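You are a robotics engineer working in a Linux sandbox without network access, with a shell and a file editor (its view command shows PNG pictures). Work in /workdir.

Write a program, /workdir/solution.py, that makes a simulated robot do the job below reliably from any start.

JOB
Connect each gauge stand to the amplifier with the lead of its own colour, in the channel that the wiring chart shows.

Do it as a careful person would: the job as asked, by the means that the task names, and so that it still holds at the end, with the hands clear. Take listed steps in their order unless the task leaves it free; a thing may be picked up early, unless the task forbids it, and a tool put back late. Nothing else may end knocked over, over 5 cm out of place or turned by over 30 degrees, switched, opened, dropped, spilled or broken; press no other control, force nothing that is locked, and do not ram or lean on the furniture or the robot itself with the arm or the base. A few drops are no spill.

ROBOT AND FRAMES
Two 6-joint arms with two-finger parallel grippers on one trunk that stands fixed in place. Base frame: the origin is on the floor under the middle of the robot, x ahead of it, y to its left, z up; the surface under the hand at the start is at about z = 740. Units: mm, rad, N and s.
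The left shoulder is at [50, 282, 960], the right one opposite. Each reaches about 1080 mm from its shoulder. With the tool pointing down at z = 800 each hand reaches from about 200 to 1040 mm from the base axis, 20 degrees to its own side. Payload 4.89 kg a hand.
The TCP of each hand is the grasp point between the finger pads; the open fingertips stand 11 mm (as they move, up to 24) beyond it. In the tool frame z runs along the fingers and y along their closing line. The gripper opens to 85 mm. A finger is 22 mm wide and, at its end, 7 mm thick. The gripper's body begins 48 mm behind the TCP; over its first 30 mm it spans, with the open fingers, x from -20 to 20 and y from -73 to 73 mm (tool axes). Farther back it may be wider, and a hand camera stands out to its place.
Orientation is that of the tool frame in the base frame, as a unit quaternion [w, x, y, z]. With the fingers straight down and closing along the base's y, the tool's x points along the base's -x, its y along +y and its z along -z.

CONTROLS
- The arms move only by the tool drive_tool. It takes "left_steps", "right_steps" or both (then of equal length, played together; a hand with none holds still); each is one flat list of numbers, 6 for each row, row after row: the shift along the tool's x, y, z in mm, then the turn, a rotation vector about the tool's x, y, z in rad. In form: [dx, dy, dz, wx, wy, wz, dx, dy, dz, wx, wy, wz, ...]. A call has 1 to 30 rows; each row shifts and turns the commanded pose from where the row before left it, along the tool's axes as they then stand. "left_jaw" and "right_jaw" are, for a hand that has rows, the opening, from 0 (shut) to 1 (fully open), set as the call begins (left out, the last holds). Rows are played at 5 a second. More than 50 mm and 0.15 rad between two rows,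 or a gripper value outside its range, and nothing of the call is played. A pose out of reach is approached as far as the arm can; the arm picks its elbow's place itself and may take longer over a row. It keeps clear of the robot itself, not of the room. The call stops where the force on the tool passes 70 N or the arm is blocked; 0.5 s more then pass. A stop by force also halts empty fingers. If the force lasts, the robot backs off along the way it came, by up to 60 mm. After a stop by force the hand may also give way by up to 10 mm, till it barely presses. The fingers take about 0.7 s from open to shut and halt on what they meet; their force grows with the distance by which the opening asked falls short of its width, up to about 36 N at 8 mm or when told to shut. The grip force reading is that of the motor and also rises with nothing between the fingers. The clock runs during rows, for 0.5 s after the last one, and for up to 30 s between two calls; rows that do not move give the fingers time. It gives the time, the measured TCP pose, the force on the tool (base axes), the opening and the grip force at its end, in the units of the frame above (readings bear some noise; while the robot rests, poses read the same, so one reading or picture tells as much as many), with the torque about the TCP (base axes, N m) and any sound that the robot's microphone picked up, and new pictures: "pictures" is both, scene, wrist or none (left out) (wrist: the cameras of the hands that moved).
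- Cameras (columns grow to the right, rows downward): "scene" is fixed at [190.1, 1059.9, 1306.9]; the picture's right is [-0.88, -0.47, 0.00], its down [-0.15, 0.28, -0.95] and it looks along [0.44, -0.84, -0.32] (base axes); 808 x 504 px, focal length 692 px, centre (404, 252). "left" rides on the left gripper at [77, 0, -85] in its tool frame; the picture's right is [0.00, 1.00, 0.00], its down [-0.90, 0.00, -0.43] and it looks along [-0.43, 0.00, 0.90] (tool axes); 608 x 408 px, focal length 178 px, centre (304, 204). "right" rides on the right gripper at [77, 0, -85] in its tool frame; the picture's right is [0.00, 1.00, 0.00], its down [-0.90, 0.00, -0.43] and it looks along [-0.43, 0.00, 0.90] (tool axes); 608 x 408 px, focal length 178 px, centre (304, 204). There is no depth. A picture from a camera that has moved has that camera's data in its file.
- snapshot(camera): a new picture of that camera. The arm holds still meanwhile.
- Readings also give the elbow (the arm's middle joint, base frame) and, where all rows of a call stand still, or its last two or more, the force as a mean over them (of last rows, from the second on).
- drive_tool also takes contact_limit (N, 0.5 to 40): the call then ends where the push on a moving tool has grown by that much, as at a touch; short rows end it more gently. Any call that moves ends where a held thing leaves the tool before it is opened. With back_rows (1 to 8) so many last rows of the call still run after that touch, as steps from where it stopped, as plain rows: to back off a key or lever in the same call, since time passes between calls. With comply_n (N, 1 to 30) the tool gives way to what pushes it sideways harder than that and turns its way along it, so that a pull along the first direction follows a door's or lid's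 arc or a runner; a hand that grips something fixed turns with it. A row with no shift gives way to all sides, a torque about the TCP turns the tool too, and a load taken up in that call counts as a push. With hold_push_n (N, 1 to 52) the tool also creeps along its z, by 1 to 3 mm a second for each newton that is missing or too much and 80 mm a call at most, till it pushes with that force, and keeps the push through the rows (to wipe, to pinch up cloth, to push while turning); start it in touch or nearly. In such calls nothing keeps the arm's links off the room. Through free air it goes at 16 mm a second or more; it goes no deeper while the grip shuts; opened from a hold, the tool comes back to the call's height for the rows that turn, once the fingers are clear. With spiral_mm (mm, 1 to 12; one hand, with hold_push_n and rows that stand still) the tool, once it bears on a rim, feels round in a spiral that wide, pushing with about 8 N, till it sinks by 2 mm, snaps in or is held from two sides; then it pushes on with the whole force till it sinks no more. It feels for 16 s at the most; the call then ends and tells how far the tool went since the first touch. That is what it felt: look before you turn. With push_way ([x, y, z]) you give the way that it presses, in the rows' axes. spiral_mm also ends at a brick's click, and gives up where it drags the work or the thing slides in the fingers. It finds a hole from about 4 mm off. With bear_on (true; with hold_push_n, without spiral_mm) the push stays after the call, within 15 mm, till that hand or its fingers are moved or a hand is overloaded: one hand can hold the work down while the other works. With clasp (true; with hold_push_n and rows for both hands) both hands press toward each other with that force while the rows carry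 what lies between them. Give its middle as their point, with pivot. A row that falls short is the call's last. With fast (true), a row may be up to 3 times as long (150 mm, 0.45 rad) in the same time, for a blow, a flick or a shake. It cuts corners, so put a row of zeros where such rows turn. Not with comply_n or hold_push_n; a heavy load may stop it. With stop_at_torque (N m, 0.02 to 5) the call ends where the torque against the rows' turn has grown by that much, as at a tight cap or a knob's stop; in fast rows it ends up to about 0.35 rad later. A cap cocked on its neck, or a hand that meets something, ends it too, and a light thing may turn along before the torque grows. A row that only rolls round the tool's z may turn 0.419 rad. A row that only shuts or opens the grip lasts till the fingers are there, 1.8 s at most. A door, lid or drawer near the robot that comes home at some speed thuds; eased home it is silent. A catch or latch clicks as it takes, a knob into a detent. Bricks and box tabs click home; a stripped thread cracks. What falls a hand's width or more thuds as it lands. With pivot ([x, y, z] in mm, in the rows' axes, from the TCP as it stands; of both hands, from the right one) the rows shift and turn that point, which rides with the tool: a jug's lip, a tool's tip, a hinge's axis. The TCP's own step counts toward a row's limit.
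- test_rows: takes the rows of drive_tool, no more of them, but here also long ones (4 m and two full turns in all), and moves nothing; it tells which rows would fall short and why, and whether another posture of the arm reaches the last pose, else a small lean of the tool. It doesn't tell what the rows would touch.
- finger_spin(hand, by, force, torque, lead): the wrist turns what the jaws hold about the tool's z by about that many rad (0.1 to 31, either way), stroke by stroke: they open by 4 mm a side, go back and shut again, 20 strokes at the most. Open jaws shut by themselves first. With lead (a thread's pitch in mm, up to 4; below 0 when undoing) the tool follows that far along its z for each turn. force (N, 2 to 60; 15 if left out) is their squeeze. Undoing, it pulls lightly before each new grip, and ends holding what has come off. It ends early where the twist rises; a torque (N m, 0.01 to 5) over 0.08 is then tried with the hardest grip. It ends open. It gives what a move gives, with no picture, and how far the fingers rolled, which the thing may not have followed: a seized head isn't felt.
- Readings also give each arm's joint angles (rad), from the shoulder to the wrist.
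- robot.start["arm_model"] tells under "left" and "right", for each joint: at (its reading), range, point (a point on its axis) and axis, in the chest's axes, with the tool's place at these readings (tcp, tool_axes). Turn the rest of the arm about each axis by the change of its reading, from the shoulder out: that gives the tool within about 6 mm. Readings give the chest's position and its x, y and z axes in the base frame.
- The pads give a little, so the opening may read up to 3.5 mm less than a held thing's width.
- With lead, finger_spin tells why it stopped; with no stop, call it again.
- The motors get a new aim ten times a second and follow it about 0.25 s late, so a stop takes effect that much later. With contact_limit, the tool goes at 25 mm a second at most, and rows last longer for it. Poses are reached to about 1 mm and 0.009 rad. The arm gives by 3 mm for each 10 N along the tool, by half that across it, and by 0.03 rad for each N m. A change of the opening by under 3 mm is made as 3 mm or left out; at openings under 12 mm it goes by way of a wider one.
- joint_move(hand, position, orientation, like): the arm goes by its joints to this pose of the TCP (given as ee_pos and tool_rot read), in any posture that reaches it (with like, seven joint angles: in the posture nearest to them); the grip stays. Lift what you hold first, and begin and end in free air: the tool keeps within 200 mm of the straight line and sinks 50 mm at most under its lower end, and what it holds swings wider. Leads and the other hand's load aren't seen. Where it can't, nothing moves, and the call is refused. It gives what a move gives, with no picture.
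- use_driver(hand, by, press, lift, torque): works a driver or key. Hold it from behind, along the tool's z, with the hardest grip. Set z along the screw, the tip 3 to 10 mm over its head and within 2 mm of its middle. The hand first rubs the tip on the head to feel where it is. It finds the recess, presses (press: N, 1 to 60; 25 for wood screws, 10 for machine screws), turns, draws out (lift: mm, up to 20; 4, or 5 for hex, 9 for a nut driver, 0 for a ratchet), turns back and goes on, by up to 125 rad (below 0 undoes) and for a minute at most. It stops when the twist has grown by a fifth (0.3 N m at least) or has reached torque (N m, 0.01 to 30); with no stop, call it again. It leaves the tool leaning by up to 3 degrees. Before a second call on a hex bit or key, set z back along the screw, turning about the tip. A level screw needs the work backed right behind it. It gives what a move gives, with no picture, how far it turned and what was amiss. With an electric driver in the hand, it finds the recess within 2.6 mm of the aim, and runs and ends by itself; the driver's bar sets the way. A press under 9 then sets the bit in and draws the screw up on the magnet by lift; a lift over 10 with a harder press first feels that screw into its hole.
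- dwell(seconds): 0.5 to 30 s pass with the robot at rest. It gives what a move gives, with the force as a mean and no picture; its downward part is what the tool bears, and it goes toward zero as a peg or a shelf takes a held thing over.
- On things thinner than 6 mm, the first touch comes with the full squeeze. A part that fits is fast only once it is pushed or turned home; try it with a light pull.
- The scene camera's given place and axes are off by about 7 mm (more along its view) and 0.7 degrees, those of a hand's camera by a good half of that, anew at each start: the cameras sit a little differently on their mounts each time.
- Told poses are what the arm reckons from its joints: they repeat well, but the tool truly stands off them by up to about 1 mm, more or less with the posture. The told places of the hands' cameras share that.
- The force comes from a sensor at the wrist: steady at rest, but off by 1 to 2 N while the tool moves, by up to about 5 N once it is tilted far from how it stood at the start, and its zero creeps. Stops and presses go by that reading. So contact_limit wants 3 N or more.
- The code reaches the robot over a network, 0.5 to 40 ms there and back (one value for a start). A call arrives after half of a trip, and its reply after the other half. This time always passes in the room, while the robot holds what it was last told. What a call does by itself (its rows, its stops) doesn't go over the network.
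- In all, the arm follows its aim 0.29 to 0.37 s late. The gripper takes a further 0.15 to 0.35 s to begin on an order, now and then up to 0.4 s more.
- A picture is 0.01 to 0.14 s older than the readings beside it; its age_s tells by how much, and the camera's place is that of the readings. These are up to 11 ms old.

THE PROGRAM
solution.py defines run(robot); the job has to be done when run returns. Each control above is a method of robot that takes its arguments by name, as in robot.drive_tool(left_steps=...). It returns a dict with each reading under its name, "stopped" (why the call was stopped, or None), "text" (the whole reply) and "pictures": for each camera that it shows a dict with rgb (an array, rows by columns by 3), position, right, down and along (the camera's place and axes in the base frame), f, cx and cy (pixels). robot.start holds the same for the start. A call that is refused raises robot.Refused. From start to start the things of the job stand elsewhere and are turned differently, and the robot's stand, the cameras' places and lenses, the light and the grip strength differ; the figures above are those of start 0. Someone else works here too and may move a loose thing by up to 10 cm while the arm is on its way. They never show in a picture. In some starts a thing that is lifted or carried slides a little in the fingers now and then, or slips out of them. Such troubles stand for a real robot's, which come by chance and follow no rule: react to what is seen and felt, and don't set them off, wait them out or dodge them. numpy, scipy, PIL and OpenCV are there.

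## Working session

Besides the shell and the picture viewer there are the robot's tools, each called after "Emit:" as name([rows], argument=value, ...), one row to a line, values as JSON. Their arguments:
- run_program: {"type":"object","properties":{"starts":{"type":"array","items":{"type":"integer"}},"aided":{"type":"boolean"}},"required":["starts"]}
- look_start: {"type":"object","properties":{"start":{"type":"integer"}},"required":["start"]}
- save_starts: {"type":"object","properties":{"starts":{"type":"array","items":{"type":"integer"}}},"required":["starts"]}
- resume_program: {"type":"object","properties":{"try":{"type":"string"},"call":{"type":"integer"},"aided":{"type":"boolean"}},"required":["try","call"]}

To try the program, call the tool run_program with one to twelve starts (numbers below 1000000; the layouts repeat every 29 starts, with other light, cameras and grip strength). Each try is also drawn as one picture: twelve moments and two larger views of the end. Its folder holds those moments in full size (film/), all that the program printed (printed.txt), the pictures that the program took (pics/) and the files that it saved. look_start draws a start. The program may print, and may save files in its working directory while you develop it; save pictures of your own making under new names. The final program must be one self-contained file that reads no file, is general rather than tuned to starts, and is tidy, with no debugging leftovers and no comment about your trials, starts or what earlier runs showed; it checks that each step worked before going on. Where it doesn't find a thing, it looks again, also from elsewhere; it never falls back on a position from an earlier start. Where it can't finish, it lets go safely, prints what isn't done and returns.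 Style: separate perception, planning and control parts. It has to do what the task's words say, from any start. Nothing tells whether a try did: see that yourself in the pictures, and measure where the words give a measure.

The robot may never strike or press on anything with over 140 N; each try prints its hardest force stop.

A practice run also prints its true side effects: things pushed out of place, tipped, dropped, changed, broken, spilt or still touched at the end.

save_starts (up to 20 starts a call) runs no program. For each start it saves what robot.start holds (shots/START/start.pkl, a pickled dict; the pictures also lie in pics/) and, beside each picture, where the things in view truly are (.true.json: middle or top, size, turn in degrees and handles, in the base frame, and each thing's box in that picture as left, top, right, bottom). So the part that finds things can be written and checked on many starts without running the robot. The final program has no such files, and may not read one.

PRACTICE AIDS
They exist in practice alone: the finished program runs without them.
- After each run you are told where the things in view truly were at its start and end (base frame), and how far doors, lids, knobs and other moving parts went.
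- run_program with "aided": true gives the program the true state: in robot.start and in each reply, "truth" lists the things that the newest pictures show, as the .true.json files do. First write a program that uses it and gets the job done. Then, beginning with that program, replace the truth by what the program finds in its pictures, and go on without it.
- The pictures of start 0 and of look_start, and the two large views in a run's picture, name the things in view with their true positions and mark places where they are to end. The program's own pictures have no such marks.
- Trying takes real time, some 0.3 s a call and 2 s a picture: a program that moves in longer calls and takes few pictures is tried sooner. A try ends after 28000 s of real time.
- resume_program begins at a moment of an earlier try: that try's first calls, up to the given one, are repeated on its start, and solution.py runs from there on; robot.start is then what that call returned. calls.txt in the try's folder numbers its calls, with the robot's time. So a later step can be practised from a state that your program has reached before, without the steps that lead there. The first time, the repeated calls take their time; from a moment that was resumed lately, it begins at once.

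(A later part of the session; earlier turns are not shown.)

```bash
cd /workdir/dev; cat parts/p7_job.py
```

```text
# ----------------------------------------------------------------------------
# The job
# ----------------------------------------------------------------------------

# Views are given for the left hand, and mirrored for the right one.
# First looks: TCP x, y, z, yaw and tilt (degrees).
FIRST_VIEWS = ((640, 200, 990, 0, 40), (600, 330, 1000, 10, 35), (600, 130, 1020, -10, 30))
# Socket looks: the spot looked at (left of the amplifier), yaw, distance, elevation, tilt.
SOCKET_VIEWS = ((260, 0, 230, 25, 48), (290, 35, 300, 45, 25), (130, -10, 300, 60, 5), (80, -50, 270, 30, 42))
# Chart and bench looks: TCP ahead of the front faces, left of the amplifier, z, yaw, tilt.
CHART_VIEWS = ((-40, 140, 1060, -15, 78), (60, 130, 1090, -25, 82), (-100, 170, 1050, -20, 75))
BENCH_VIEWS = ((-60, 200, 985, 0, -10), (-30, 110, 1000, 0, -18), (-50, 380, 970, 0, 0))
PARKING = (500, 450, 1000, 0, 0)

CARRY_LIMIT = 9.0
PUSH_LIMIT = 48.0
BRACE_FORCE = 32.0
LABEL_HEIGHT = 17.0
SEATED_DEPTH = 13.0     # from here on a socket holds its plug
MOST_MOVES = 40


def mirrored(hand, x, y, z, yaw, tilt, origin=(0.0, 0.0)):
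    side = SIDES[hand]
    return Pose(np.array([origin[0] + x, origin[1] + side * y, z]), tool_axes(rad(side * yaw), rad(tilt)))


def viewpoint(target, yaw, distance, elevation, tilt):
    """The hand's pose that has its camera at this distance and bearing from a target."""
    axes = tool_axes(yaw, tilt)
    eye = target - distance * (math.cos(elevation) * heading(yaw) - math.sin(elevation) * UP)
    return Pose(eye - axes @ CAMERA_PLACE, axes)


def holding(held, plug, lean):
    """The hand's pose that puts a held plug (tool frame), pin ahead, at a level plug's place."""
    axes = tool_axes(plug.yaw, math.atan2(held.axis[2], -held.axis[0]))
    return Pose(plug.along(PIN_TIP) - axes @ held.along(PIN_TIP), axes).rolled(plug, lean)


def showing(held, plug, lean):
    """Like holding, but lowered till the camera sees the barrel's front against a stand's white label."""
    pose = holding(held, plug, 0)
    eye, front = pose.to_base(CAMERA_PLACE), plug.along(BARREL_HALF) + BARREL_RADIUS * UP
    behind = front + (front - eye) * (HOME_DEPTH + LINE_UP_GAP) / ((front - eye) @ plug.axis)
    return pose.moved(-np.clip(behind[2] - BENCH - LABEL_HEIGHT, 4, 18) * UP).rolled(plug, lean)


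class Job:
    """Looks, chooses a move, makes it and checks it, till every socket has its plug."""

    def __init__(self, robot):
        self.arms, self.scene = Arms(robot), Scene()
        start = robot.start
        self.planner = Planner(self.scene, {
            hand: Reach(start["arm_model"][hand], start["chest position"], start["chest axes"]) for hand in SIDES})
        self.surveyed = False
        self.moved = set()      # the boxes that have been seen to move since the last survey
        self.presses = []
        self.carrier = None     # the hand that holds a plug

    # Looking

    def go(self, goals, opening=FULL_OPENING, plug=None, within=6.0):
        """Bring empty hands to poses, round whatever is known to be in the way."""
        routes = {hand: [goal] for hand, goal in goals.items()}
        if self.scene.boxes:
            obstacles = Obstacles(self.scene, plug)
            routes = {hand: obstacles.route(self.arms.aims[hand], goal, round(opening)) for hand, goal in goals.items()}
        self.arms.travel(routes, within, opening=opening)

    def park(self, *hands):
        self.go({hand: mirrored(hand, *PARKING) for hand in hands}, within=np.inf)

    def look_from(self, pose_of):
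        self.go({hand: pose_of(hand) for hand in SIDES}, within=np.inf)
        return [self.arms.look(hand) for hand in SIDES]

    @property
    def origin(self):
        """The foremost front face's x and the amplifier's y."""
        return min(box.x for box in self.scene.boxes.values()), self.scene.boxes[AMPLIFIER].y

    def survey(self):
        """Find the stands and the amplifier, and settle the cameras' mounts on their sockets."""
        names, boxes, pictures, old = [AMPLIFIER, *HUES], {}, [], self.scene.boxes
        for view in FIRST_VIEWS:
            pictures += self.look_from(lambda hand: mirrored(hand, *view))
            boxes.update(find_boxes(pictures[-2:], [name for name in names if name not in boxes]))
            if len(boxes) == len(names):
                break
        else:
            raise Trouble("not found: " + ", ".join(name for name in names if name not in boxes))
        self.scene.boxes = boxes
        x, y = self.origin
        for left, yaw, distance, elevation, tilt in SOCKET_VIEWS:
            pictures += self.look_from(lambda hand: viewpoint(
                np.array([x, y + SIDES[hand] * left, BENCH + SOCKET_HEIGHT]),
                rad(SIDES[hand] * yaw), distance, rad(elevation), rad(tilt)))
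        calibrate(pictures, boxes, self.arms.mounts, self.scene.filled)
        for colour in HUES:
            boxes[colour].yaw = stand_yaw(pictures, boxes[colour])
        for name, box in old.items():
            if all((name, index) in self.scene.filled for index in range(len(box.offsets))):
                boxes[name] = replace(boxes[name], rough=True) if name in self.moved else box
        self.surveyed, self.moved = True, set()

    def read_wiring(self):
        readings = []
        for view in CHART_VIEWS:
            readings += filter(None, map(read_chart, self.look_from(lambda hand: mirrored(hand, *view, self.origin))))
            wiring = wiring_from(readings)
            if wiring:
                for colour, channel in wiring.items():
                    self.scene.wanted[colour, 0] = self.scene.wanted[AMPLIFIER, channel] = colour
                return
        raise Trouble("the wiring chart could not be read")

    def look_over_bench(self, view):
        """Add a view to what is known of the bench; gives whether every plug is accounted for."""
        scene, last = self.scene, view == BENCH_VIEWS[-1]
        for picture in self.look_from(lambda hand: mirrored(hand, *view, self.origin)):
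            scene.bench.add(picture)
        gaps = {socket: scene.bench.standing_out(scene.entering(socket, HOME_DEPTH))
                for socket in scene.filled if not scene.boxes[socket[0]].rough}
        amiss = {socket for socket, gap in gaps.items() if gap is not None and gap > (5 if self.arms.popped else 12)}
        if last:
            scene.home -= amiss
            scene.filled -= {socket for socket in amiss if gaps[socket] == np.inf}
        scene.loose = [plug for colour in HUES for plug in
                       scene.bench.plugs(colour, len(scene.free_sockets(colour)), 0.52 if last else 0.62)]
        scene.bench.mark_cords(scene.loose)
        return last or (not amiss & scene.home and len(scene.loose) + len(scene.filled) == len(scene.wanted))

    def look_closely(self, hand, plugs):
        """Find lying plugs again in a picture from just above them."""
        scene, found = self.scene, []
        picture = self.arms.look(hand)
        scene.bench.add(picture)
        for old in plugs:
            pattern = plug_pattern(picture, old.colour, scene.bench.shown[-1])
            plug = fit_lying_plug(picture, old.colour, pattern, old.centre, 6)
            if plug.score < 0.55 or np.linalg.norm(plug.centre - old.centre) > 12:
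                raise Trouble(f"the {old.colour} plug is not where it was")
            scene.loose = [plug if other is old else other for other in scene.loose]
            found.append(plug)
        scene.bench.mark_cords(scene.loose)
        return found

    # Drawing a lead aside

    def draw_aside(self, sweep):
        arms, hand, colour = self.arms, sweep.hand, sweep.plug.colour
        self.park(other_hand(hand))
        self.go({hand: sweep.poses[0].moved(HOVER * UP - 30 * sweep.plug.axis)})
        self.look_closely(hand, self.scene.plugs(colour))
        self.planner.at_work, pair = hand, self.scene.pair(colour)
        sweep = pair and self.planner.sweep(pair)
        if sweep is None or sweep.hand != hand:
            raise Trouble(f"no way aside for the {colour} lead")
        start, *rest = sweep.poses
        self.go({hand: start.moved(HOVER * UP)}, opening=0)
        arms.travel({hand: [start.moved(15 * UP)]}, step=15)
        arms.tare(hand)
        arms.follow({hand: [start]}, step=3, contact_limit=5)
        if arms.pose(hand).position[2] > start.position[2] + 1.5:
            raise Trouble("something lies under the fingers")
        ahead = subdivide(sweep.poses, 30, 1)
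        for rise in (0, 0.7, 1.4):
            if not arms.follow({hand: [pose.moved(rise * UP) for pose in ahead]}, contact_limit=CARRY_LIMIT, pause=False):
                break
            if np.linalg.norm(arms.force(hand)[:2]) > 5:
                raise Trouble(f"the {colour} lead caught on something")
            ahead = ahead[np.argmin([pose.gap(arms.pose(hand))[0] for pose in ahead]):]
        back = rest[-1].toward(rest[-2], 11 / rest[-1].gap(rest[-2])[0])
        arms.travel({hand: [back, back.moved(HOVER * UP)]}, step=15)

    # Handling a plug

    def approach(self, move):
        """Hover over the plug and look closely; gives the move as it stands after that look."""
        for _ in range(3):
            self.park(other_hand(move.hand))
            self.go({move.hand: move.grip.pose(move.plug).moved(HOVER * UP)}, move.grip.opening, move.plug)
            plug, = self.look_closely(move.hand, [move.plug])
            again = self.planner.replan(move, plug)
            if again is None:
                raise Trouble(f"no room to take the {plug.colour} plug")
            distance, angle = again.grip.pose(plug).gap(move.grip.pose(move.plug))
            same, move = again.hand == move.hand and distance < 25 and angle < 0.7, again
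            if same:
                return move
        raise Trouble("no grip was settled on")

    def pick(self, move):
        """Take the plug; gives it in the tool frame."""
        arms, hand, grip = self.arms, move.hand, move.grip
        pose = grip.pose(move.plug)
        self.go({hand: pose.moved(HOVER * UP)}, grip.opening, move.plug)
        arms.travel({hand: [pose.moved(19 * UP)]}, step=20)
        arms.follow({hand: [pose]}, step=3, contact_limit=5)
        if arms.pose(hand).position[2] > pose.position[2] + 2:
            raise Trouble("something lies under the fingers")
        self.carrier = hand
        arms.set_opening(hand, 0)
        if not -3.5 < arms.opening(hand) - grip.thickness < (1.5 if move.spot is None or not grip.turn else 10):
            raise Trouble(f"the fingers shut to {arms.opening(hand):.1f} mm, not on the plug alone")
        held = grip.held(move.plug).in_tool(arms.pose(hand))
        held.centre[1] = held.axis[1] = 0
        held.axis /= np.linalg.norm(held.axis)
        return (see_held(arms.look(hand), held, lying=True) if move.spot is None else None) or held

    def carry(self, move, poses):
        stopped = self.arms.follow({move.hand: poses}, step=30, contact_limit=CARRY_LIMIT)
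        if self.arms.opening(move.hand) < move.grip.thickness / 2:
            raise Trouble(f"the {move.plug.colour} plug slipped out")
        if stopped:
            raise Trouble(f"the {move.plug.colour} lead caught on something")
        if self.arms.pose(move.hand).gap(poses[-1])[0] > 1.6:
            self.arms.travel({move.hand: poses[-1:]})

    def carry_to(self, move, held, goal):
        """Lift the plug over the other leads, carry it across and come down on a pose."""
        start = self.arms.aims[move.hand]
        height = BENCH + 20 + (CARRY_HEIGHT if start.gap(goal)[0] > 120 else HOVER)
        start, above = (pose.moved(max(0, height - pose.position[2]) * UP) for pose in (start, goal))
        across = Obstacles(self.scene, move.plug).route(start, above, round(move.grip.thickness), held)
        self.carry(move, [start, *across, goal])

    def lay_down(self, move, held, spot):
        arms, pose = self.arms, move.grip.shut().pose(spot)
        if move.way:
            self.carry(move, [arms.aims[move.hand].moved(CARRY_HEIGHT * UP), *move.way])
        else:
            self.carry_to(move, held, pose.moved(12 * UP))
        arms.follow({move.hand: [pose]}, step=3, contact_limit=4)
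        self.release(move.hand)

    def release(self, hand):
        self.arms.set_opening(hand, max(RELEASE_OPENING, self.arms.opening(hand)))
        self.carrier = None
        self.arms.follow({hand: [self.arms.aims[hand].raised(HOVER)]}, step=15)

    def line_up(self, move, held):
        """Hold the pin before the socket, and see where both are; gives the plug in the tool frame."""
        scene = self.scene
        box, index = scene.boxes[move.socket[0]], move.socket[1]
        pose = showing(held, scene.entering(move.socket, -LINE_UP_GAP), move.lean)
        self.carry_to(move, held, pose)
        picture = self.arms.look(move.hand)
        seen = see_held(picture, held, lying=False)
        if seen is None:
            self.carry(move, [pose.moved(-70 * heading(box.yaw))])
            seen = see_held(self.arms.look(move.hand), held, lying=False)
            self.carry(move, [pose])
        if seen is None or np.linalg.norm(seen.centre - held.centre) > 7:
            raise Trouble(f"the {held.colour} plug has slid in the fingers")
        offset = socket_offset(picture, box, index)
        if offset is None:
            self.surveyed = False
            raise Trouble(f"no socket where that of the {box.name} box should be")
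        box.x, box.y, _ = box.place([0, offset[0], 0])
        pose = holding(seen, scene.entering(move.socket, SEATED_DEPTH + 6), move.lean)
        if (Obstacles(replace(scene, loose=[])).room(hand_balls(pose, RELEASE_OPENING)) < 0
                or not self.planner.reach[move.hand].covers(pose)):
            raise Trouble(f"the {held.colour} plug sits askew in the fingers")
        return seen

    def depth(self, hand, held, socket):
        """How far the pin's tip is inside the box."""
        return self.scene.boxes[socket[0]].local(self.arms.pose(hand).to_base(held.along(PIN_TIP)))[0]

    def find_mouth(self, move, held):
        """Poke lightly at the socket; if the pin bears on the rim, feel round for the hole."""
        arms, hand, entry = self.arms, move.hand, self.scene.entering(move.socket, -7)
        arms.travel({hand: [holding(held, entry, move.lean)]}, step=8)
        arms.centre(hand, held.along(PIN_TIP), entry.along(PIN_TIP))
        arms.tare(hand)
        arms.shift(hand, 17 * entry.axis, step=1, contact_limit=6)
        for _ in range(2):
            if self.depth(hand, held, move.socket) > 6.5:
                return
            arms.feel_round(hand, entry.axis)
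        if self.depth(hand, held, move.socket) < 6.5:
            raise Trouble(f"the {held.colour} pin did not find its socket")

    def push(self, hand, held, socket, limit, deepest):
        """Push a plug on till it snaps, the force passes a limit or it is at the deepest; then ease off.

        The hand gives way to the side as it goes, since a side load jams the pin.
        """
        arms, way = self.arms, self.scene.entering(socket, 0).axis
        for _ in range(30):
            force, depth = -arms.force(hand) @ way, self.depth(hand, held, socket)
            aside = arms.force(hand) + force * way
            straight = np.linalg.norm(aside) < 2 + force / 20
            if arms.snapped or depth > deepest or force > limit + 8 * (not straight):
                break
            ahead = np.clip(min(0.7 * (HOME_DEPTH - depth), (limit - force) / ARM_STIFFNESS + 1), 1.5, 3.5)
            arms.shift(hand, ahead * (1 if straight else 0.2) * way + 0.8 * aside / ARM_STIFFNESS, step=2.5)
        arms.shift(hand, arms.force(hand) / ARM_STIFFNESS)

    def insert(self, move, held):
        """Push the plug in as far as it goes without shifting the box."""
        name, index = move.socket
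        self.arms.snapped = False
        self.find_mouth(move, held)
        limit = 18 - abs(self.scene.boxes[name].offsets[index]) / 15
        self.push(move.hand, held, move.socket, limit, HOME_DEPTH + min(2, 3 - move.grip.along))
        if not self.arms.snapped and self.depth(move.hand, held, move.socket) < SEATED_DEPTH:
            raise Trouble(f"the {held.colour} pin jams in its socket")

    def hold_down(self, hand, pose):
        self.go({hand: pose.moved(BRACE_RISE * UP)}, opening=0)
        self.arms.travel({hand: [pose.moved(10 * UP)]}, step=15)
        if self.arms.follow({hand: [pose.moved(-8 * UP)]}, step=3, contact_limit=6):
            self.arms.bear_down(hand, BRACE_FORCE)

    def press_home(self, socket, hand=None):
        """Push a plug that is in its socket home from behind, where the fingers cannot slip on it."""
        arms, scene = self.arms, self.scene
        press = self.planner.press(socket, hand)
        if press is None:
            raise Trouble(f"no hand reaches the {scene.wanted[socket]} plug")
        hand, idle = press.hand, other_hand(press.hand)
        plug = scene.entering(socket, SEATED_DEPTH - 6)
        pose = astride(plug, press.tilt, press.lean)
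        self.park(*(SIDES if press.brace else [idle]))
        if press.brace:
            self.hold_down(idle, press.brace)
        self.go({hand: pose.raised(HOVER)}, RELEASE_OPENING)
        arms.follow({hand: [pose.raised(20), pose]}, step=10, contact_limit=CARRY_LIMIT)
        arms.centre(hand, np.zeros(3), pose.position)
        arms.snapped, held = False, plug.in_tool(pose)
        arms.set_opening(hand, ASTRIDE_OPENING)
        arms.tare(hand)
        self.push(hand, held, socket, 5, HOME_DEPTH + 12)
        arms.set_opening(hand, 0)
        self.push(hand, held, socket, PUSH_LIMIT, max(HOME_DEPTH + 5, self.depth(hand, held, socket) + 11))
        if arms.snapped:
            scene.home.add(socket)
        self.release(hand)
        if press.brace:
            arms.travel({idle: [press.brace.moved(BRACE_RISE * UP)]}, step=15)
            self.park(hand)
            self.park(idle)
        if not arms.snapped:
            self.surveyed = False
            raise Trouble(f"the {plug.colour} plug did not snap home")

    def make(self, move):
        held = self.pick(move)
        try:
            back = self.planner.way_out(move)
            if back:
                self.carry(move, [self.arms.aims[move.hand].moved(UP - back * move.plug.axis)])
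            if move.spot is not None:
                self.lay_down(move, held, move.spot)
                self.planner.relayed = None if move.way else move
                return
            held = self.line_up(move, held)
            self.insert(move, held)
        except Trouble:
            with contextlib.suppress(Trouble):
                self.put_aside(move, held)
            raise
        self.release(move.hand)
        self.scene.filled.add(move.socket)
        self.scene.loose = [plug for plug in self.scene.loose if plug is not move.plug]
        if self.arms.snapped:
            self.scene.home.add(move.socket)
        else:
            self.press_home(move.socket, move.hand)

    def put_aside(self, move, held):
        """After a failure, lay a plug that is still held back on the bench."""
        arms, hand = self.arms, move.hand
        if arms.opening(hand) < move.grip.thickness / 2:
            return
        if move.spot is None and self.depth(hand, held, move.socket) > -15:
            arms.shift(hand, -30 * held.in_base(arms.pose(hand)).axis, step=5)
        spot = self.planner.spot_for(move, held.in_base(arms.pose(hand)))
        self.lay_down(replace(move, way=None), held, spot or move.plug)

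    def free_hands(self):
        """Set down what is held and raise the hands, feeling for a cord that they may have hooked."""
        arms = self.arms
        for hand in SIDES:
            if hand == self.carrier and arms.opening(hand) > 2:
                arms.shift(hand, (BENCH + 28 - arms.aims[hand].position[2]) * UP, step=20, contact_limit=5)
            if hand == self.carrier or arms.pose(hand).position[2] < BENCH + 75:
                self.release(hand)
            for opening in (None, 0, 50):
                rise = BENCH + 215 - arms.aims[hand].position[2]
                if rise < 5 or not arms.shift(hand, rise * UP, opening=opening, contact_limit=CARRY_LIMIT):
                    break
                arms.shift(hand, -30 * UP, contact_limit=CARRY_LIMIT)
            else:
                raise Trouble(f"the {hand} hand is caught in a cord")

    # The whole

    def missing(self):
        return [socket for socket in self.scene.wanted if socket not in self.scene.home]

    def step(self):
        """Look, and do the next thing; gives True once the look shows that nothing is left to do."""
        scene, planner, earlier = self.scene, self.planner, self.scene.bench
        if not self.surveyed:
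            self.survey()
            earlier = None
        if not scene.wanted:
            self.read_wiring()
        scene.bench = BenchView(scene.boxes, scene.seated())
        for view in BENCH_VIEWS:
            complete = self.look_over_bench(view)
            if earlier is not None:
                self.moved = {name for name, box in scene.boxes.items() if scene.bench.change_at(box, earlier) > 0.1}
            if self.moved:
                self.surveyed = False
                raise Trouble("moved: " + ", ".join(self.moved))
            if not complete:
                continue
            if not self.missing():
                return True
            for socket in scene.filled - scene.home:
                if self.presses.count(socket) < 2:
                    self.presses.append(socket)
                    return self.press_home(socket)
            move = planner.next_clearing()
            if move is not None:
                planner.cleared.append(move.plug.colour)
            if isinstance(move, Sweep):
                return self.draw_aside(move)
            move = move or planner.next_move(3) or planner.next_move(25)
            if move is not None:
                try:
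                    move = self.approach(move)
                    return self.make(move)
                except Trouble:
                    planner.failures.append(move)
                    raise
        raise Trouble("no plug that can be taken was found")

    def work(self):
        troubles = 0
        for _ in range(MOST_MOVES):
            try:
                if self.step():
                    break
                troubles = 0
            except Trouble as trouble:
                print(f"Trying again: {trouble}.")
                troubles += 1
                self.free_hands()
            if troubles >= 4:
                break
        self.park(*SIDES)

    def report(self):
        if not self.scene.wanted:
            print("Not done: no lead is connected.")
        for name, index in self.missing():
            place = f"channel {index + 1}" if name == AMPLIFIER else f"the {name} stand"
            print(f"Not done: the {self.scene.wanted[name, index]} lead is not in {place}.")
        if self.scene.wanted and not self.missing():
            print("All four stands are connected.")


def run(robot):
    job = Job(robot)
    try:
        job.work()
    except (Trouble, robot.Refused) as trouble:
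        print(f"Stopped: {trouble}.")
    job.report()
```

```bash
cd /workdir/dev; cat parts/p6_control.py; cat debug.py; cat build.sh
```

```text
# ----------------------------------------------------------------------------
# Control: the arms
# ----------------------------------------------------------------------------

FULL_OPENING = 85.0
ROWS_PER_CALL = 30
ARM_STIFFNESS = 3.0     # N for each mm


class Trouble(Exception):
    """A step did not work out."""


class Arms:
    """Drives the hands along poses and keeps track of where each is aimed."""

    def __init__(self, robot):
        self.robot = robot
        self.readings = dict(robot.start)
        self.aims = {hand: self.pose(hand) for hand in SIDES}
        self.mounts = {hand: np.zeros(6) for hand in SIDES}
        self.zeros = {hand: np.zeros(3) for hand in SIDES}
        self.snapped = False    # a plug was heard to go home
        self.popped = False     # a plug was heard to come out

    def pose(self, hand):
        w, x, y, z = self.readings[f"{hand}_tool_rot"]
        return Pose(np.array(self.readings[f"{hand}_ee_pos"], float), Rotation.from_quat([x, y, z, w]).as_matrix())

    def force(self, hand):
        return np.array(self.readings[f"{hand}_force"], float) - self.zeros[hand]

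    def tare(self, hand):
        """Take the force that a hand in free air now reads as zero."""
        self.zeros[hand] = self.zeros[hand] + self.force(hand)

    def opening(self, hand):
        return self.readings[f"{hand}_grip_width"]

    def look(self, hand):
        data = self.robot.snapshot(camera=hand)["pictures"][hand]
        return Picture(data, hand, self.pose(hand), self.opening(hand), self.mounts[hand])

    def play(self, paths, opening=None, **options):
        """One call, with a row for each pose of each hand's path; gives why it stopped early."""
        for hand, path in paths.items():
            rows = [np.r_[before.to_tool(pose.position), turn_vector(before.axes.T @ pose.axes)]
                    for before, pose in zip([self.aims[hand], *path], path)]
            options[f"{hand}_steps"] = np.round(rows, 6).ravel().tolist()
            if opening is not None:
                options[f"{hand}_jaw"] = opening / FULL_OPENING
        reply = self.robot.drive_tool(**options)
        self.readings.update(reply)
        self.snapped |= "snap" in str(reply.get("heard"))
        self.popped |= "pop" in str(reply.get("heard"))
        for hand, path in paths.items():
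            self.aims[hand] = self._aim_after(hand, path, reply["stopped"])
        return reply["stopped"]

    def _aim_after(self, hand, path, stopped):
        if not stopped:
            return path[-1]
        pose = self.pose(hand)
        if "row's line" not in stopped:
            return pose
        return min(subdivide([self.aims[hand], *path], 0.4, 0.01),
                   key=lambda aim: np.dot(pose.gap(aim), (1, 100)))

    def follow(self, routes, step=40.0, opening=None, pause=True, **options):
        """Drive hands together through their poses; gives why they stopped early."""
        paths = {}
        for hand, poses in routes.items():
            legs = zip([self.aims[hand], *poses], poses)
            paths[hand] = [pose for leg in legs for pose in subdivide(leg, step, 0.13) + [leg[1]] * pause]
        count = max(map(len, paths.values()))
        for first in range(0, count, ROWS_PER_CALL):
            rows = range(first, min(first + ROWS_PER_CALL, count))
            part = {hand: [path[min(row, len(path) - 1)] for row in rows] for hand, path in paths.items()}
            stopped = self.play(part, opening, **options)
            if stopped:
                return stopped
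        return None

    def travel(self, routes, within=6.0, **options):
        """Follow routes through free air, and make sure that the hands end within so many mm of their goals."""
        for _ in range(3):
            stopped = self.follow(routes, **options)
            if stopped:
                raise Trouble(f"the way was blocked ({stopped})")
            gaps = {hand: self.pose(hand).gap(poses[-1]) for hand, poses in routes.items()}
            routes = {hand: routes[hand][-1:] for hand, (distance, angle) in gaps.items()
                      if distance > 1.6 or angle > 0.016}
            if not routes:
                return
            self.aims.update({hand: self.pose(hand) for hand in routes})
        if any(gaps[hand][0] > within for hand in routes):
            raise Trouble("a hand did not reach its place")

    def set_opening(self, hand, opening):
        self.play({hand: [self.aims[hand]]}, opening)

    def shift(self, hand, shift, step=40.0, **options):
        return self.follow({hand: [self.aims[hand].moved(shift)]}, step, **options)

    def centre(self, hand, point, goal):
        """Bring a point of the tool frame onto a goal, as closely as the joints allow."""
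        for _ in range(3):
            miss = goal - self.pose(hand).to_base(point)
            if np.linalg.norm(miss) < 0.7:
                return
            self.shift(hand, miss * (1 if np.linalg.norm(miss) > 2 else 0.7))

    def feel_round(self, hand, way):
        """Press lightly along a way, and search in a spiral for a hole."""
        aim = self.aims[hand]
        self.play({hand: [aim] * 5}, hold_push_n=9, spiral_mm=7, push_way=(way @ aim.axes).tolist())
        self.aims[hand] = self.pose(hand)

    def bear_down(self, hand, force):
        """Press straight down, and keep pressing till this hand is moved again."""
        aim = self.aims[hand]
        self.play({hand: [aim] * 8}, hold_push_n=force, bear_on=True, push_way=(-UP @ aim.axes).tolist())
        self.aims[hand] = self.pose(hand).moved(-force / ARM_STIFFNESS * UP)




# ---- development logging ----
import pickle, sys, time, traceback
_F=open('notes.txt','w'); _LOG=[]; _T0=time.time(); _J=[]; _TRUTH={}
def _n(*a): print(*a,file=_F,flush=True)
def _r(v,k=1): return np.round(np.asarray(v,float),k).tolist()
def _pl(p): return '%s(%.0f,%.0f,%.0f|%.2f)'%(p.colour[0],*p.centre[:2],np.degrees(p.yaw),p.score)
def _mv(m): return 'None' if m is None else '%s->%s %s t%.0f s%.0f a%.0f o%d c%.0f%s'%(_pl(m.plug),m.socket[0][0]+str(m.socket[1]+1),m.hand[0].upper(),np.degrees(m.grip.tilt),np.degrees(m.grip.skew),m.grip.along,m.grip.opening,m.cost,(' lean%.0f'%np.degrees(m.lean) if m.lean else '') if m.spot is None else ' RELAY'+_pl(m.spot))
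def _who():
    f=sys._getframe(2); out=[]
    while f:
        if isinstance(f.f_locals.get('self'),Job) and f.f_code.co_name not in ('step','work','make','<lambda>'): out.append(f.f_code.co_name)
        f=f.f_back
    return '/'.join(out[::-1])
_play=Arms.play; _calls=[0]
def _p(self,paths,opening=None,**o):
    self.readings.pop('heard',None); s=_play(self,paths,opening,**o); _calls[0]+=1; R=self.readings
    _n('   #%d t%.1f rt%.0f %s'%(_calls[0],R['time'],time.time()-_T0,_who()),*['%s%s F%s w%.1f e%.1f/%.3f'%(h[0].upper(),_r(R[h+'_ee_pos']),_r(self.force(h)),R[h+'_grip_width'],*self.pose(h).gap(self.aims[h])) for h in paths],R.get('heard') or '',(s or '')[:150])
    return s
Arms.play=_p
def _look(self,hand):
    rep=self.robot.snapshot(camera=hand); data=rep['pictures'][hand]; _calls[0]+=1
    sc=_J[0].scene
    _LOG.append(dict(call=_calls[0],who=_who(),hand=hand,tool=(self.pose(hand).position,self.pose(hand).axes),opening=self.opening(hand),mount=self.mounts[hand].copy(),
        data=dict(data,rgb=cv2.imencode('.png',np.asarray(data['rgb']))[1]),truth=rep.get('truth'),boxes={n:(b.x,b.y,b.yaw) for n,b in sc.boxes.items()},done=set(sc.filled),wanted=dict(sc.wanted)))
    _n('   #%d pic%d %s %s'%(_calls[0],len(_LOG)-1,hand,_who()))
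    return Picture(data,hand,self.pose(hand),self.opening(hand),self.mounts[hand])
Arms.look=_look
def _wrap(owner,name,show):
    f=getattr(owner,name) if owner else globals()[name]
    def g(*a,**k):
        t=time.process_time(); r=f(*a,**k); _n(name,'[%.1fs]'%(time.process_time()-t),show(r,*a)); return r
    setattr(owner,name,g) if owner else globals().__setitem__(name,g)
_wrap(Planner,'next_move',lambda r,s,k:'lim%d '%k+_mv(r)+'   of '+' '.join(map(_pl,s.scene.loose)))
_wrap(Planner,'way_out',lambda r,*a:round(r))
_wrap(Planner,'replan',lambda r,*a:_mv(r))
def _sh(r,p,h,lying=None):
    if r is None: return None
    b=r.in_base(p.tool); g=h.in_base(p.tool); return _r([*((b.centre-g.centre)@level_axes(g.yaw)),np.degrees(math.asin(b.axis[2]))])
_wrap(None,'see_held',_sh)
_wrap(Planner,'next_clearing',lambda r,*a:r and ('sweep ' if isinstance(r,Sweep) else 'hoist ')+r.hand[0].upper()+' '+_pl(r.plug))
_wrap(Job,'look_over_bench',lambda r,j,v:(r,{k[0][0]+str(k[1]+1):j.scene.bench.standing_out(j.scene.entering(k,HOME_DEPTH)) for k in j.scene.filled}))
_wrap(Planner,'press',lambda r,*a:r and (r.hand,round(np.degrees(r.tilt)),r.brace and (_r(r.brace.position,0),_r(np.degrees(r.brace.angles),0))))
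_dp=Job.depth
def _depth(self,*a): r=_dp(self,*a); _n('      d%.1f'%r); return r
Job.depth=_depth
_wrap(None,'socket_offset',lambda r,*a:r if r is None else _r(r))
_wrap(None,'wiring_from',lambda r,x:(r,len(x)))
_wrap(None,'calibrate',lambda r,p,b,m,f:({n[0]:sum(s[1]==n for s in r) for n in b},[_r(v[:3]) for v in m.values()]))
_wrap(Job,'survey',lambda r,j:{n[0]:_r([b.x,b.y,np.degrees(b.yaw)]) for n,b in j.scene.boxes.items()})
_ti=Trouble.__init__
def _tr(self,*a): _ti(self,*a); _n('TROUBLE',*a)
Trouble.__init__=_tr
_ji=Job.__init__
def _j(self,robot): _ji(self,robot); _J.append(self)
Job.__init__=_j
_run=run
def run(robot):
    try: _run(robot)
    except Exception: _n(traceback.format_exc()); raise
    finally: pickle.dump(_LOG,open('log.pkl','wb'))
#!/bin/bash
cd /workdir/dev; cat parts/p*.py > sol.py
[ "$1" = dbg ] && cat sol.py debug.py > ../solution.py
[ "$1" = final ] && cp sol.py ../solution.py
python3 -c "import sol"
```

```bash
cd /workdir; awk '/#150 /,/#215 /' runs/018_start149/notes.txt | cut -c1-230
```

```text
   #150 t303.1 rt462 line_up/carry_to/carry L[812.4, 104.5, 797.4] F[-1.0, -0.2, 0.0] w14.0 e0.6/0.004  
   #151 pic35 left line_up
see_held [0.0s] [0.1, -0.2, 0.5, -0.3]
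socket_offset [0.0s] [-0.0, 0.4]
   #152 t304.7 rt466 insert/find_mouth L[830.5, 107.4, 803.7] F[-1.3, -0.3, -0.3] w14.0 e0.8/0.007  
   #153 t305.8 rt467 insert/find_mouth L[830.4, 107.2, 803.8] F[-1.2, -0.3, -0.3] w14.0 e1.1/0.007  
   #154 t310.2 rt479 insert/find_mouth L[846.9, 109.0, 804.3] F[-0.7, 1.1, 0.0] w14.0 e0.6/0.007  
      d10.2
      d10.2
   #155 t311.4 rt482 insert/push L[849.0, 109.2, 804.2] F[-4.0, 0.6, 0.4] w14.0 e1.0/0.004  
      d12.2
   #156 t312.7 rt485 insert/push L[852.5, 110.0, 804.0] F[-5.8, 0.1, 0.6] w14.0 e1.0/0.003  
      d15.8
   #157 t313.9 rt488 insert/push L[854.9, 110.2, 804.3] F[-7.0, -0.1, 1.3] w14.0 e2.0/0.003  
      d18.2
   #158 t315.2 rt490 insert/push L[856.6, 110.5, 804.6] F[-11.1, -1.3, 0.5] w14.0 e3.7/0.005  
      d19.8
   #159 t316.4 rt493 insert/push L[860.5, 110.9, 804.8] F[-12.9, -1.0, 0.3] w14.0 e3.1/0.008  
      d23.6
   #160 t317.7 rt495 insert/push L[862.6, 110.8, 804.7] F[-12.4, -1.1, 0.1] w14.0 e3.8/0.008  
      d25.7
   #161 t318.7 rt498 insert/push L[864.3, 111.4, 804.7] F[-12.7, -1.3, -0.1] w14.0 e3.6/0.008  
      d27.5
   #162 t319.7 rt500 insert/push L[866.3, 111.4, 804.9] F[-12.2, -1.5, -0.4] w14.0 e3.2/0.008 snap 
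      d29.5
   #163 t320.8 rt501 insert/push L[866.0, 111.4, 804.8] F[2.4, -2.7, -1.7] w14.0 e1.4/0.005  
   #164 t322.4 rt503 release L[866.0, 111.4, 804.8] F[0.0, 0.1, 0.6] w26.4 e1.4/0.005  
   #165 t324.1 rt504 release L[865.3, 112.1, 860.2] F[0.4, 0.2, 0.0] w26.4 e0.5/0.005  
   #166 t327.0 rt507 look_over_bench/look_from/go L[813.4, 151.4, 984.9] F[1.7, 0.5, 0.4] w84.8 e1.1/0.006 R[814.2, -249.7, 983.7] F[-1.4, -1.4, -1.7] w85.2 e2.8/0.005  
   #167 t328.0 rt507 look_over_bench/look_from/go R[811.7, -247.7, 985.5] F[-1.1, -1.7, -0.5] w85.2 e1.1/0.005  
   #168 pic36 left look_over_bench/look_from
   #169 pic37 right look_over_bench/look_from
look_over_bench [1.0s] (True, {'a3': np.float64(-0.0), 'g1': np.float64(1.0), 'b1': np.float64(2.5)})
next_clearing [0.0s] None
next_move [0.0s] lim3 b(835,90,11|0.82)->a4 L t20 s0 a0 o29 c0   of r(756,-526,101|0.85) r(796,-522,101|0.83) y(763,426,-100|0.77) y(806,425,-100|0.71) b(835,90,11|0.82)
   #170 t331.9 rt512 approach/park/go R[498.8, -449.0, 999.5] F[-0.5, -1.4, 0.0] w85.2 e1.6/0.004  
   #171 t333.0 rt513 approach/park/go R[500.3, -450.8, 1000.5] F[-0.4, -1.1, -0.1] w85.2 e1.0/0.003  
   #172 t334.9 rt514 approach/go L[828.2, 88.9, 822.0] F[0.0, 0.3, 0.6] w28.8 e0.3/0.005  
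   #173 pic38 left approach/look_closely
replan [0.0s] b(835,91,8|0.99)->a4 L t20 s0 a0 o29 c0
   #174 t336.1 rt516 pick/go L[829.8, 89.9, 821.8] F[0.3, 0.2, 0.0] w28.8 e1.3/0.005  
   #175 t337.3 rt519 pick L[829.5, 92.7, 802.1] F[-7.4, 9.4, 29.8] w31.6 e16.3/0.037  
   #176 t339.1 rt524 pick L[833.1, 94.6, 776.3] F[9.1, 17.2, 12.3] w35.2 e11.6/0.028  
   #177 t340.1 rt527 pick L[827.5, 87.0, 780.7] F[12.4, 9.1, 2.6] w34.8 e6.2/0.011  
TROUBLE a hand did not reach its place
   #178 t343.1 rt534 free_hands/release L[829.5, 89.2, 780.4] F[0.1, 0.5, 0.2] w34.4 e3.0/0.007  
   #179 t344.7 rt535 free_hands/release L[823.5, 82.6, 834.7] F[0.0, 0.5, 0.1] w34.4 e5.9/0.012  
   #180 t350.3 rt539 free_hands L[824.0, 83.2, 953.6] F[0.2, 0.5, -0.1] w34.4 e5.2/0.012  
   #181 t353.2 rt542 look_over_bench/look_from/go L[810.8, 149.1, 983.7] F[1.5, 0.6, 0.5] w85.2 e3.9/0.009 R[813.1, -248.4, 984.5] F[-1.0, -2.2, -0.3] w85.2 e0.9/0.006  
   #182 t354.3 rt543 look_over_bench/look_from/go L[812.8, 152.2, 985.1] F[1.8, 0.6, 0.6] w85.2 e0.2/0.007  
   #183 pic39 left look_over_bench/look_from
   #184 pic40 right look_over_bench/look_from
look_over_bench [1.1s] (True, {'a3': np.float64(-0.0), 'g1': np.float64(1.0), 'b1': np.float64(-6.0)})
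TROUBLE moved: blue
   #185 t357.7 rt547 survey/look_from/go L[640.5, 199.8, 990.4] F[-0.2, -0.8, 0.0] w85.2 e0.7/0.012 R[640.4, -201.4, 989.5] F[1.3, 0.2, 0.1] w85.2 e1.5/0.003  
   #186 pic41 left survey/look_from
   #187 pic42 right survey/look_from
   #188 t361.0 rt552 survey/look_from/go L[779.7, 211.7, 882.7] F[-0.8, -0.7, 0.0] w85.2 e0.7/0.005 R[780.8, -310.6, 882.8] F[1.5, 0.8, -0.2] w85.2 e2.3/0.009  
   #189 t362.0 rt553 survey/look_from/go R[780.5, -307.5, 882.1] F[2.1, 0.4, 0.3] w85.2 e1.0/0.007  
   #190 pic43 left survey/look_from
   #191 pic44 right survey/look_from
   #192 t364.3 rt556 survey/look_from/go L[786.5, 179.9, 953.1] F[-0.3, 0.2, 0.5] w85.2 e1.0/0.007 R[786.9, -276.5, 952.8] F[0.4, -1.2, -0.6] w85.2 e0.8/0.005  
   #193 pic45 left survey/look_from
   #194 pic46 right survey/look_from
   #195 t366.8 rt559 survey/look_from/go L[808.5, 92.0, 967.3] F[0.8, 0.6, -0.1] w85.2 e1.4/0.004 R[809.4, -189.1, 966.8] F[-0.1, -1.5, 0.0] w85.2 e0.7/0.003  
   #196 pic47 left survey/look_from
   #197 pic48 right survey/look_from
   #198 t369.5 rt563 survey/look_from/go L[796.8, 122.4, 908.8] F[1.1, -0.5, -0.4] w85.2 e1.1/0.012 R[797.1, -219.5, 908.9] F[1.0, 0.9, 1.0] w85.2 e0.8/0.007  
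   #199 pic49 left survey/look_from
   #200 pic50 right survey/look_from
calibrate [0.5s] ({'a': 18, 'r': 2, 'y': 4, 'g': 0, 'b': 0}, [[-2.0, 3.0, 4.2], [-0.2, 0.3, 3.6]])
survey [3.1s] {'a': [884.9, -47.8, -0.9], 'r': [924.8, 261.8, 2.0], 'y': [920.5, -242.4, -6.1], 'g': [872.7, -363.6, -11.8], 'b': [884.8, 99.6, 25.3]}
   #201 t373.7 rt569 look_over_bench/look_from/go L[812.9, 151.3, 985.5] F[1.5, 0.7, 0.7] w85.2 e1.0/0.007 R[813.2, -246.9, 985.0] F[-0.8, -1.4, -1.0] w85.2 e1.0/0.006  
   #202 pic51 left look_over_bench/look_from
   #203 pic52 right look_over_bench/look_from
look_over_bench [1.0s] (True, {'a3': np.float64(1.0), 'g1': np.float64(1.0), 'b1': np.float64(2.5)})
next_clearing [0.0s] None
next_move [0.0s] lim3 b(846,84,2|0.84)->a4 L t20 s0 a0 o29 c0   of r(756,-526,102|0.85) r(797,-523,101|0.85) y(763,427,-101|0.74) y(805,425,-98|0.69) b(846,84,2|0.84)
   #204 t377.6 rt574 approach/park/go R[500.0, -448.4, 1000.2] F[-0.8, -1.0, -0.9] w85.2 e1.6/0.007  
   #205 t378.6 rt575 approach/park/go R[499.9, -450.0, 1000.4] F[-0.2, -0.4, -0.6] w85.2 e0.4/0.004  
   #206 t380.5 rt576 approach/go L[838.4, 83.4, 822.2] F[-0.1, 0.3, 0.7] w28.8 e1.2/0.005  
   #207 pic53 left approach/look_closely
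replan [0.0s] b(851,85,-1|0.82)->a4 L t20 s0 a0 o29 c0
   #208 t381.7 rt578 pick/go L[842.8, 84.7, 822.5] F[-0.2, 0.0, 0.5] w28.8 e1.6/0.007  
   #209 t382.7 rt579 pick/go L[844.6, 85.7, 821.7] F[-0.3, 0.1, 0.7] w28.8 e0.6/0.008  
   #210 t384.0 rt580 pick L[844.9, 85.7, 785.6] F[0.2, 0.1, 0.5] w28.8 e0.9/0.008  
   #211 t386.2 rt581 pick L[844.8, 85.8, 766.4] F[0.3, -0.1, 0.8] w28.8 e1.0/0.007  
   #212 t387.7 rt584 pick L[844.7, 86.3, 766.8] F[-0.4, 2.7, 1.2] w14.0 e1.0/0.007  
   #213 pic54 left pick
see_held [0.0s] [-3.6, -0.4, -0.0, 0.1]
way_out [0.0s] 50
   #214 t390.6 rt595 carry L[794.7, 85.9, 767.4] F[0.8, 0.1, 0.3] w14.0 e0.9/0.007  
   #215 t405.5 rt652 line_up/carry_to/carry L[811.0, -120.9, 799.0] F[0.1, 1.2, 1.0] w14.0 e0.7/0.005  
```

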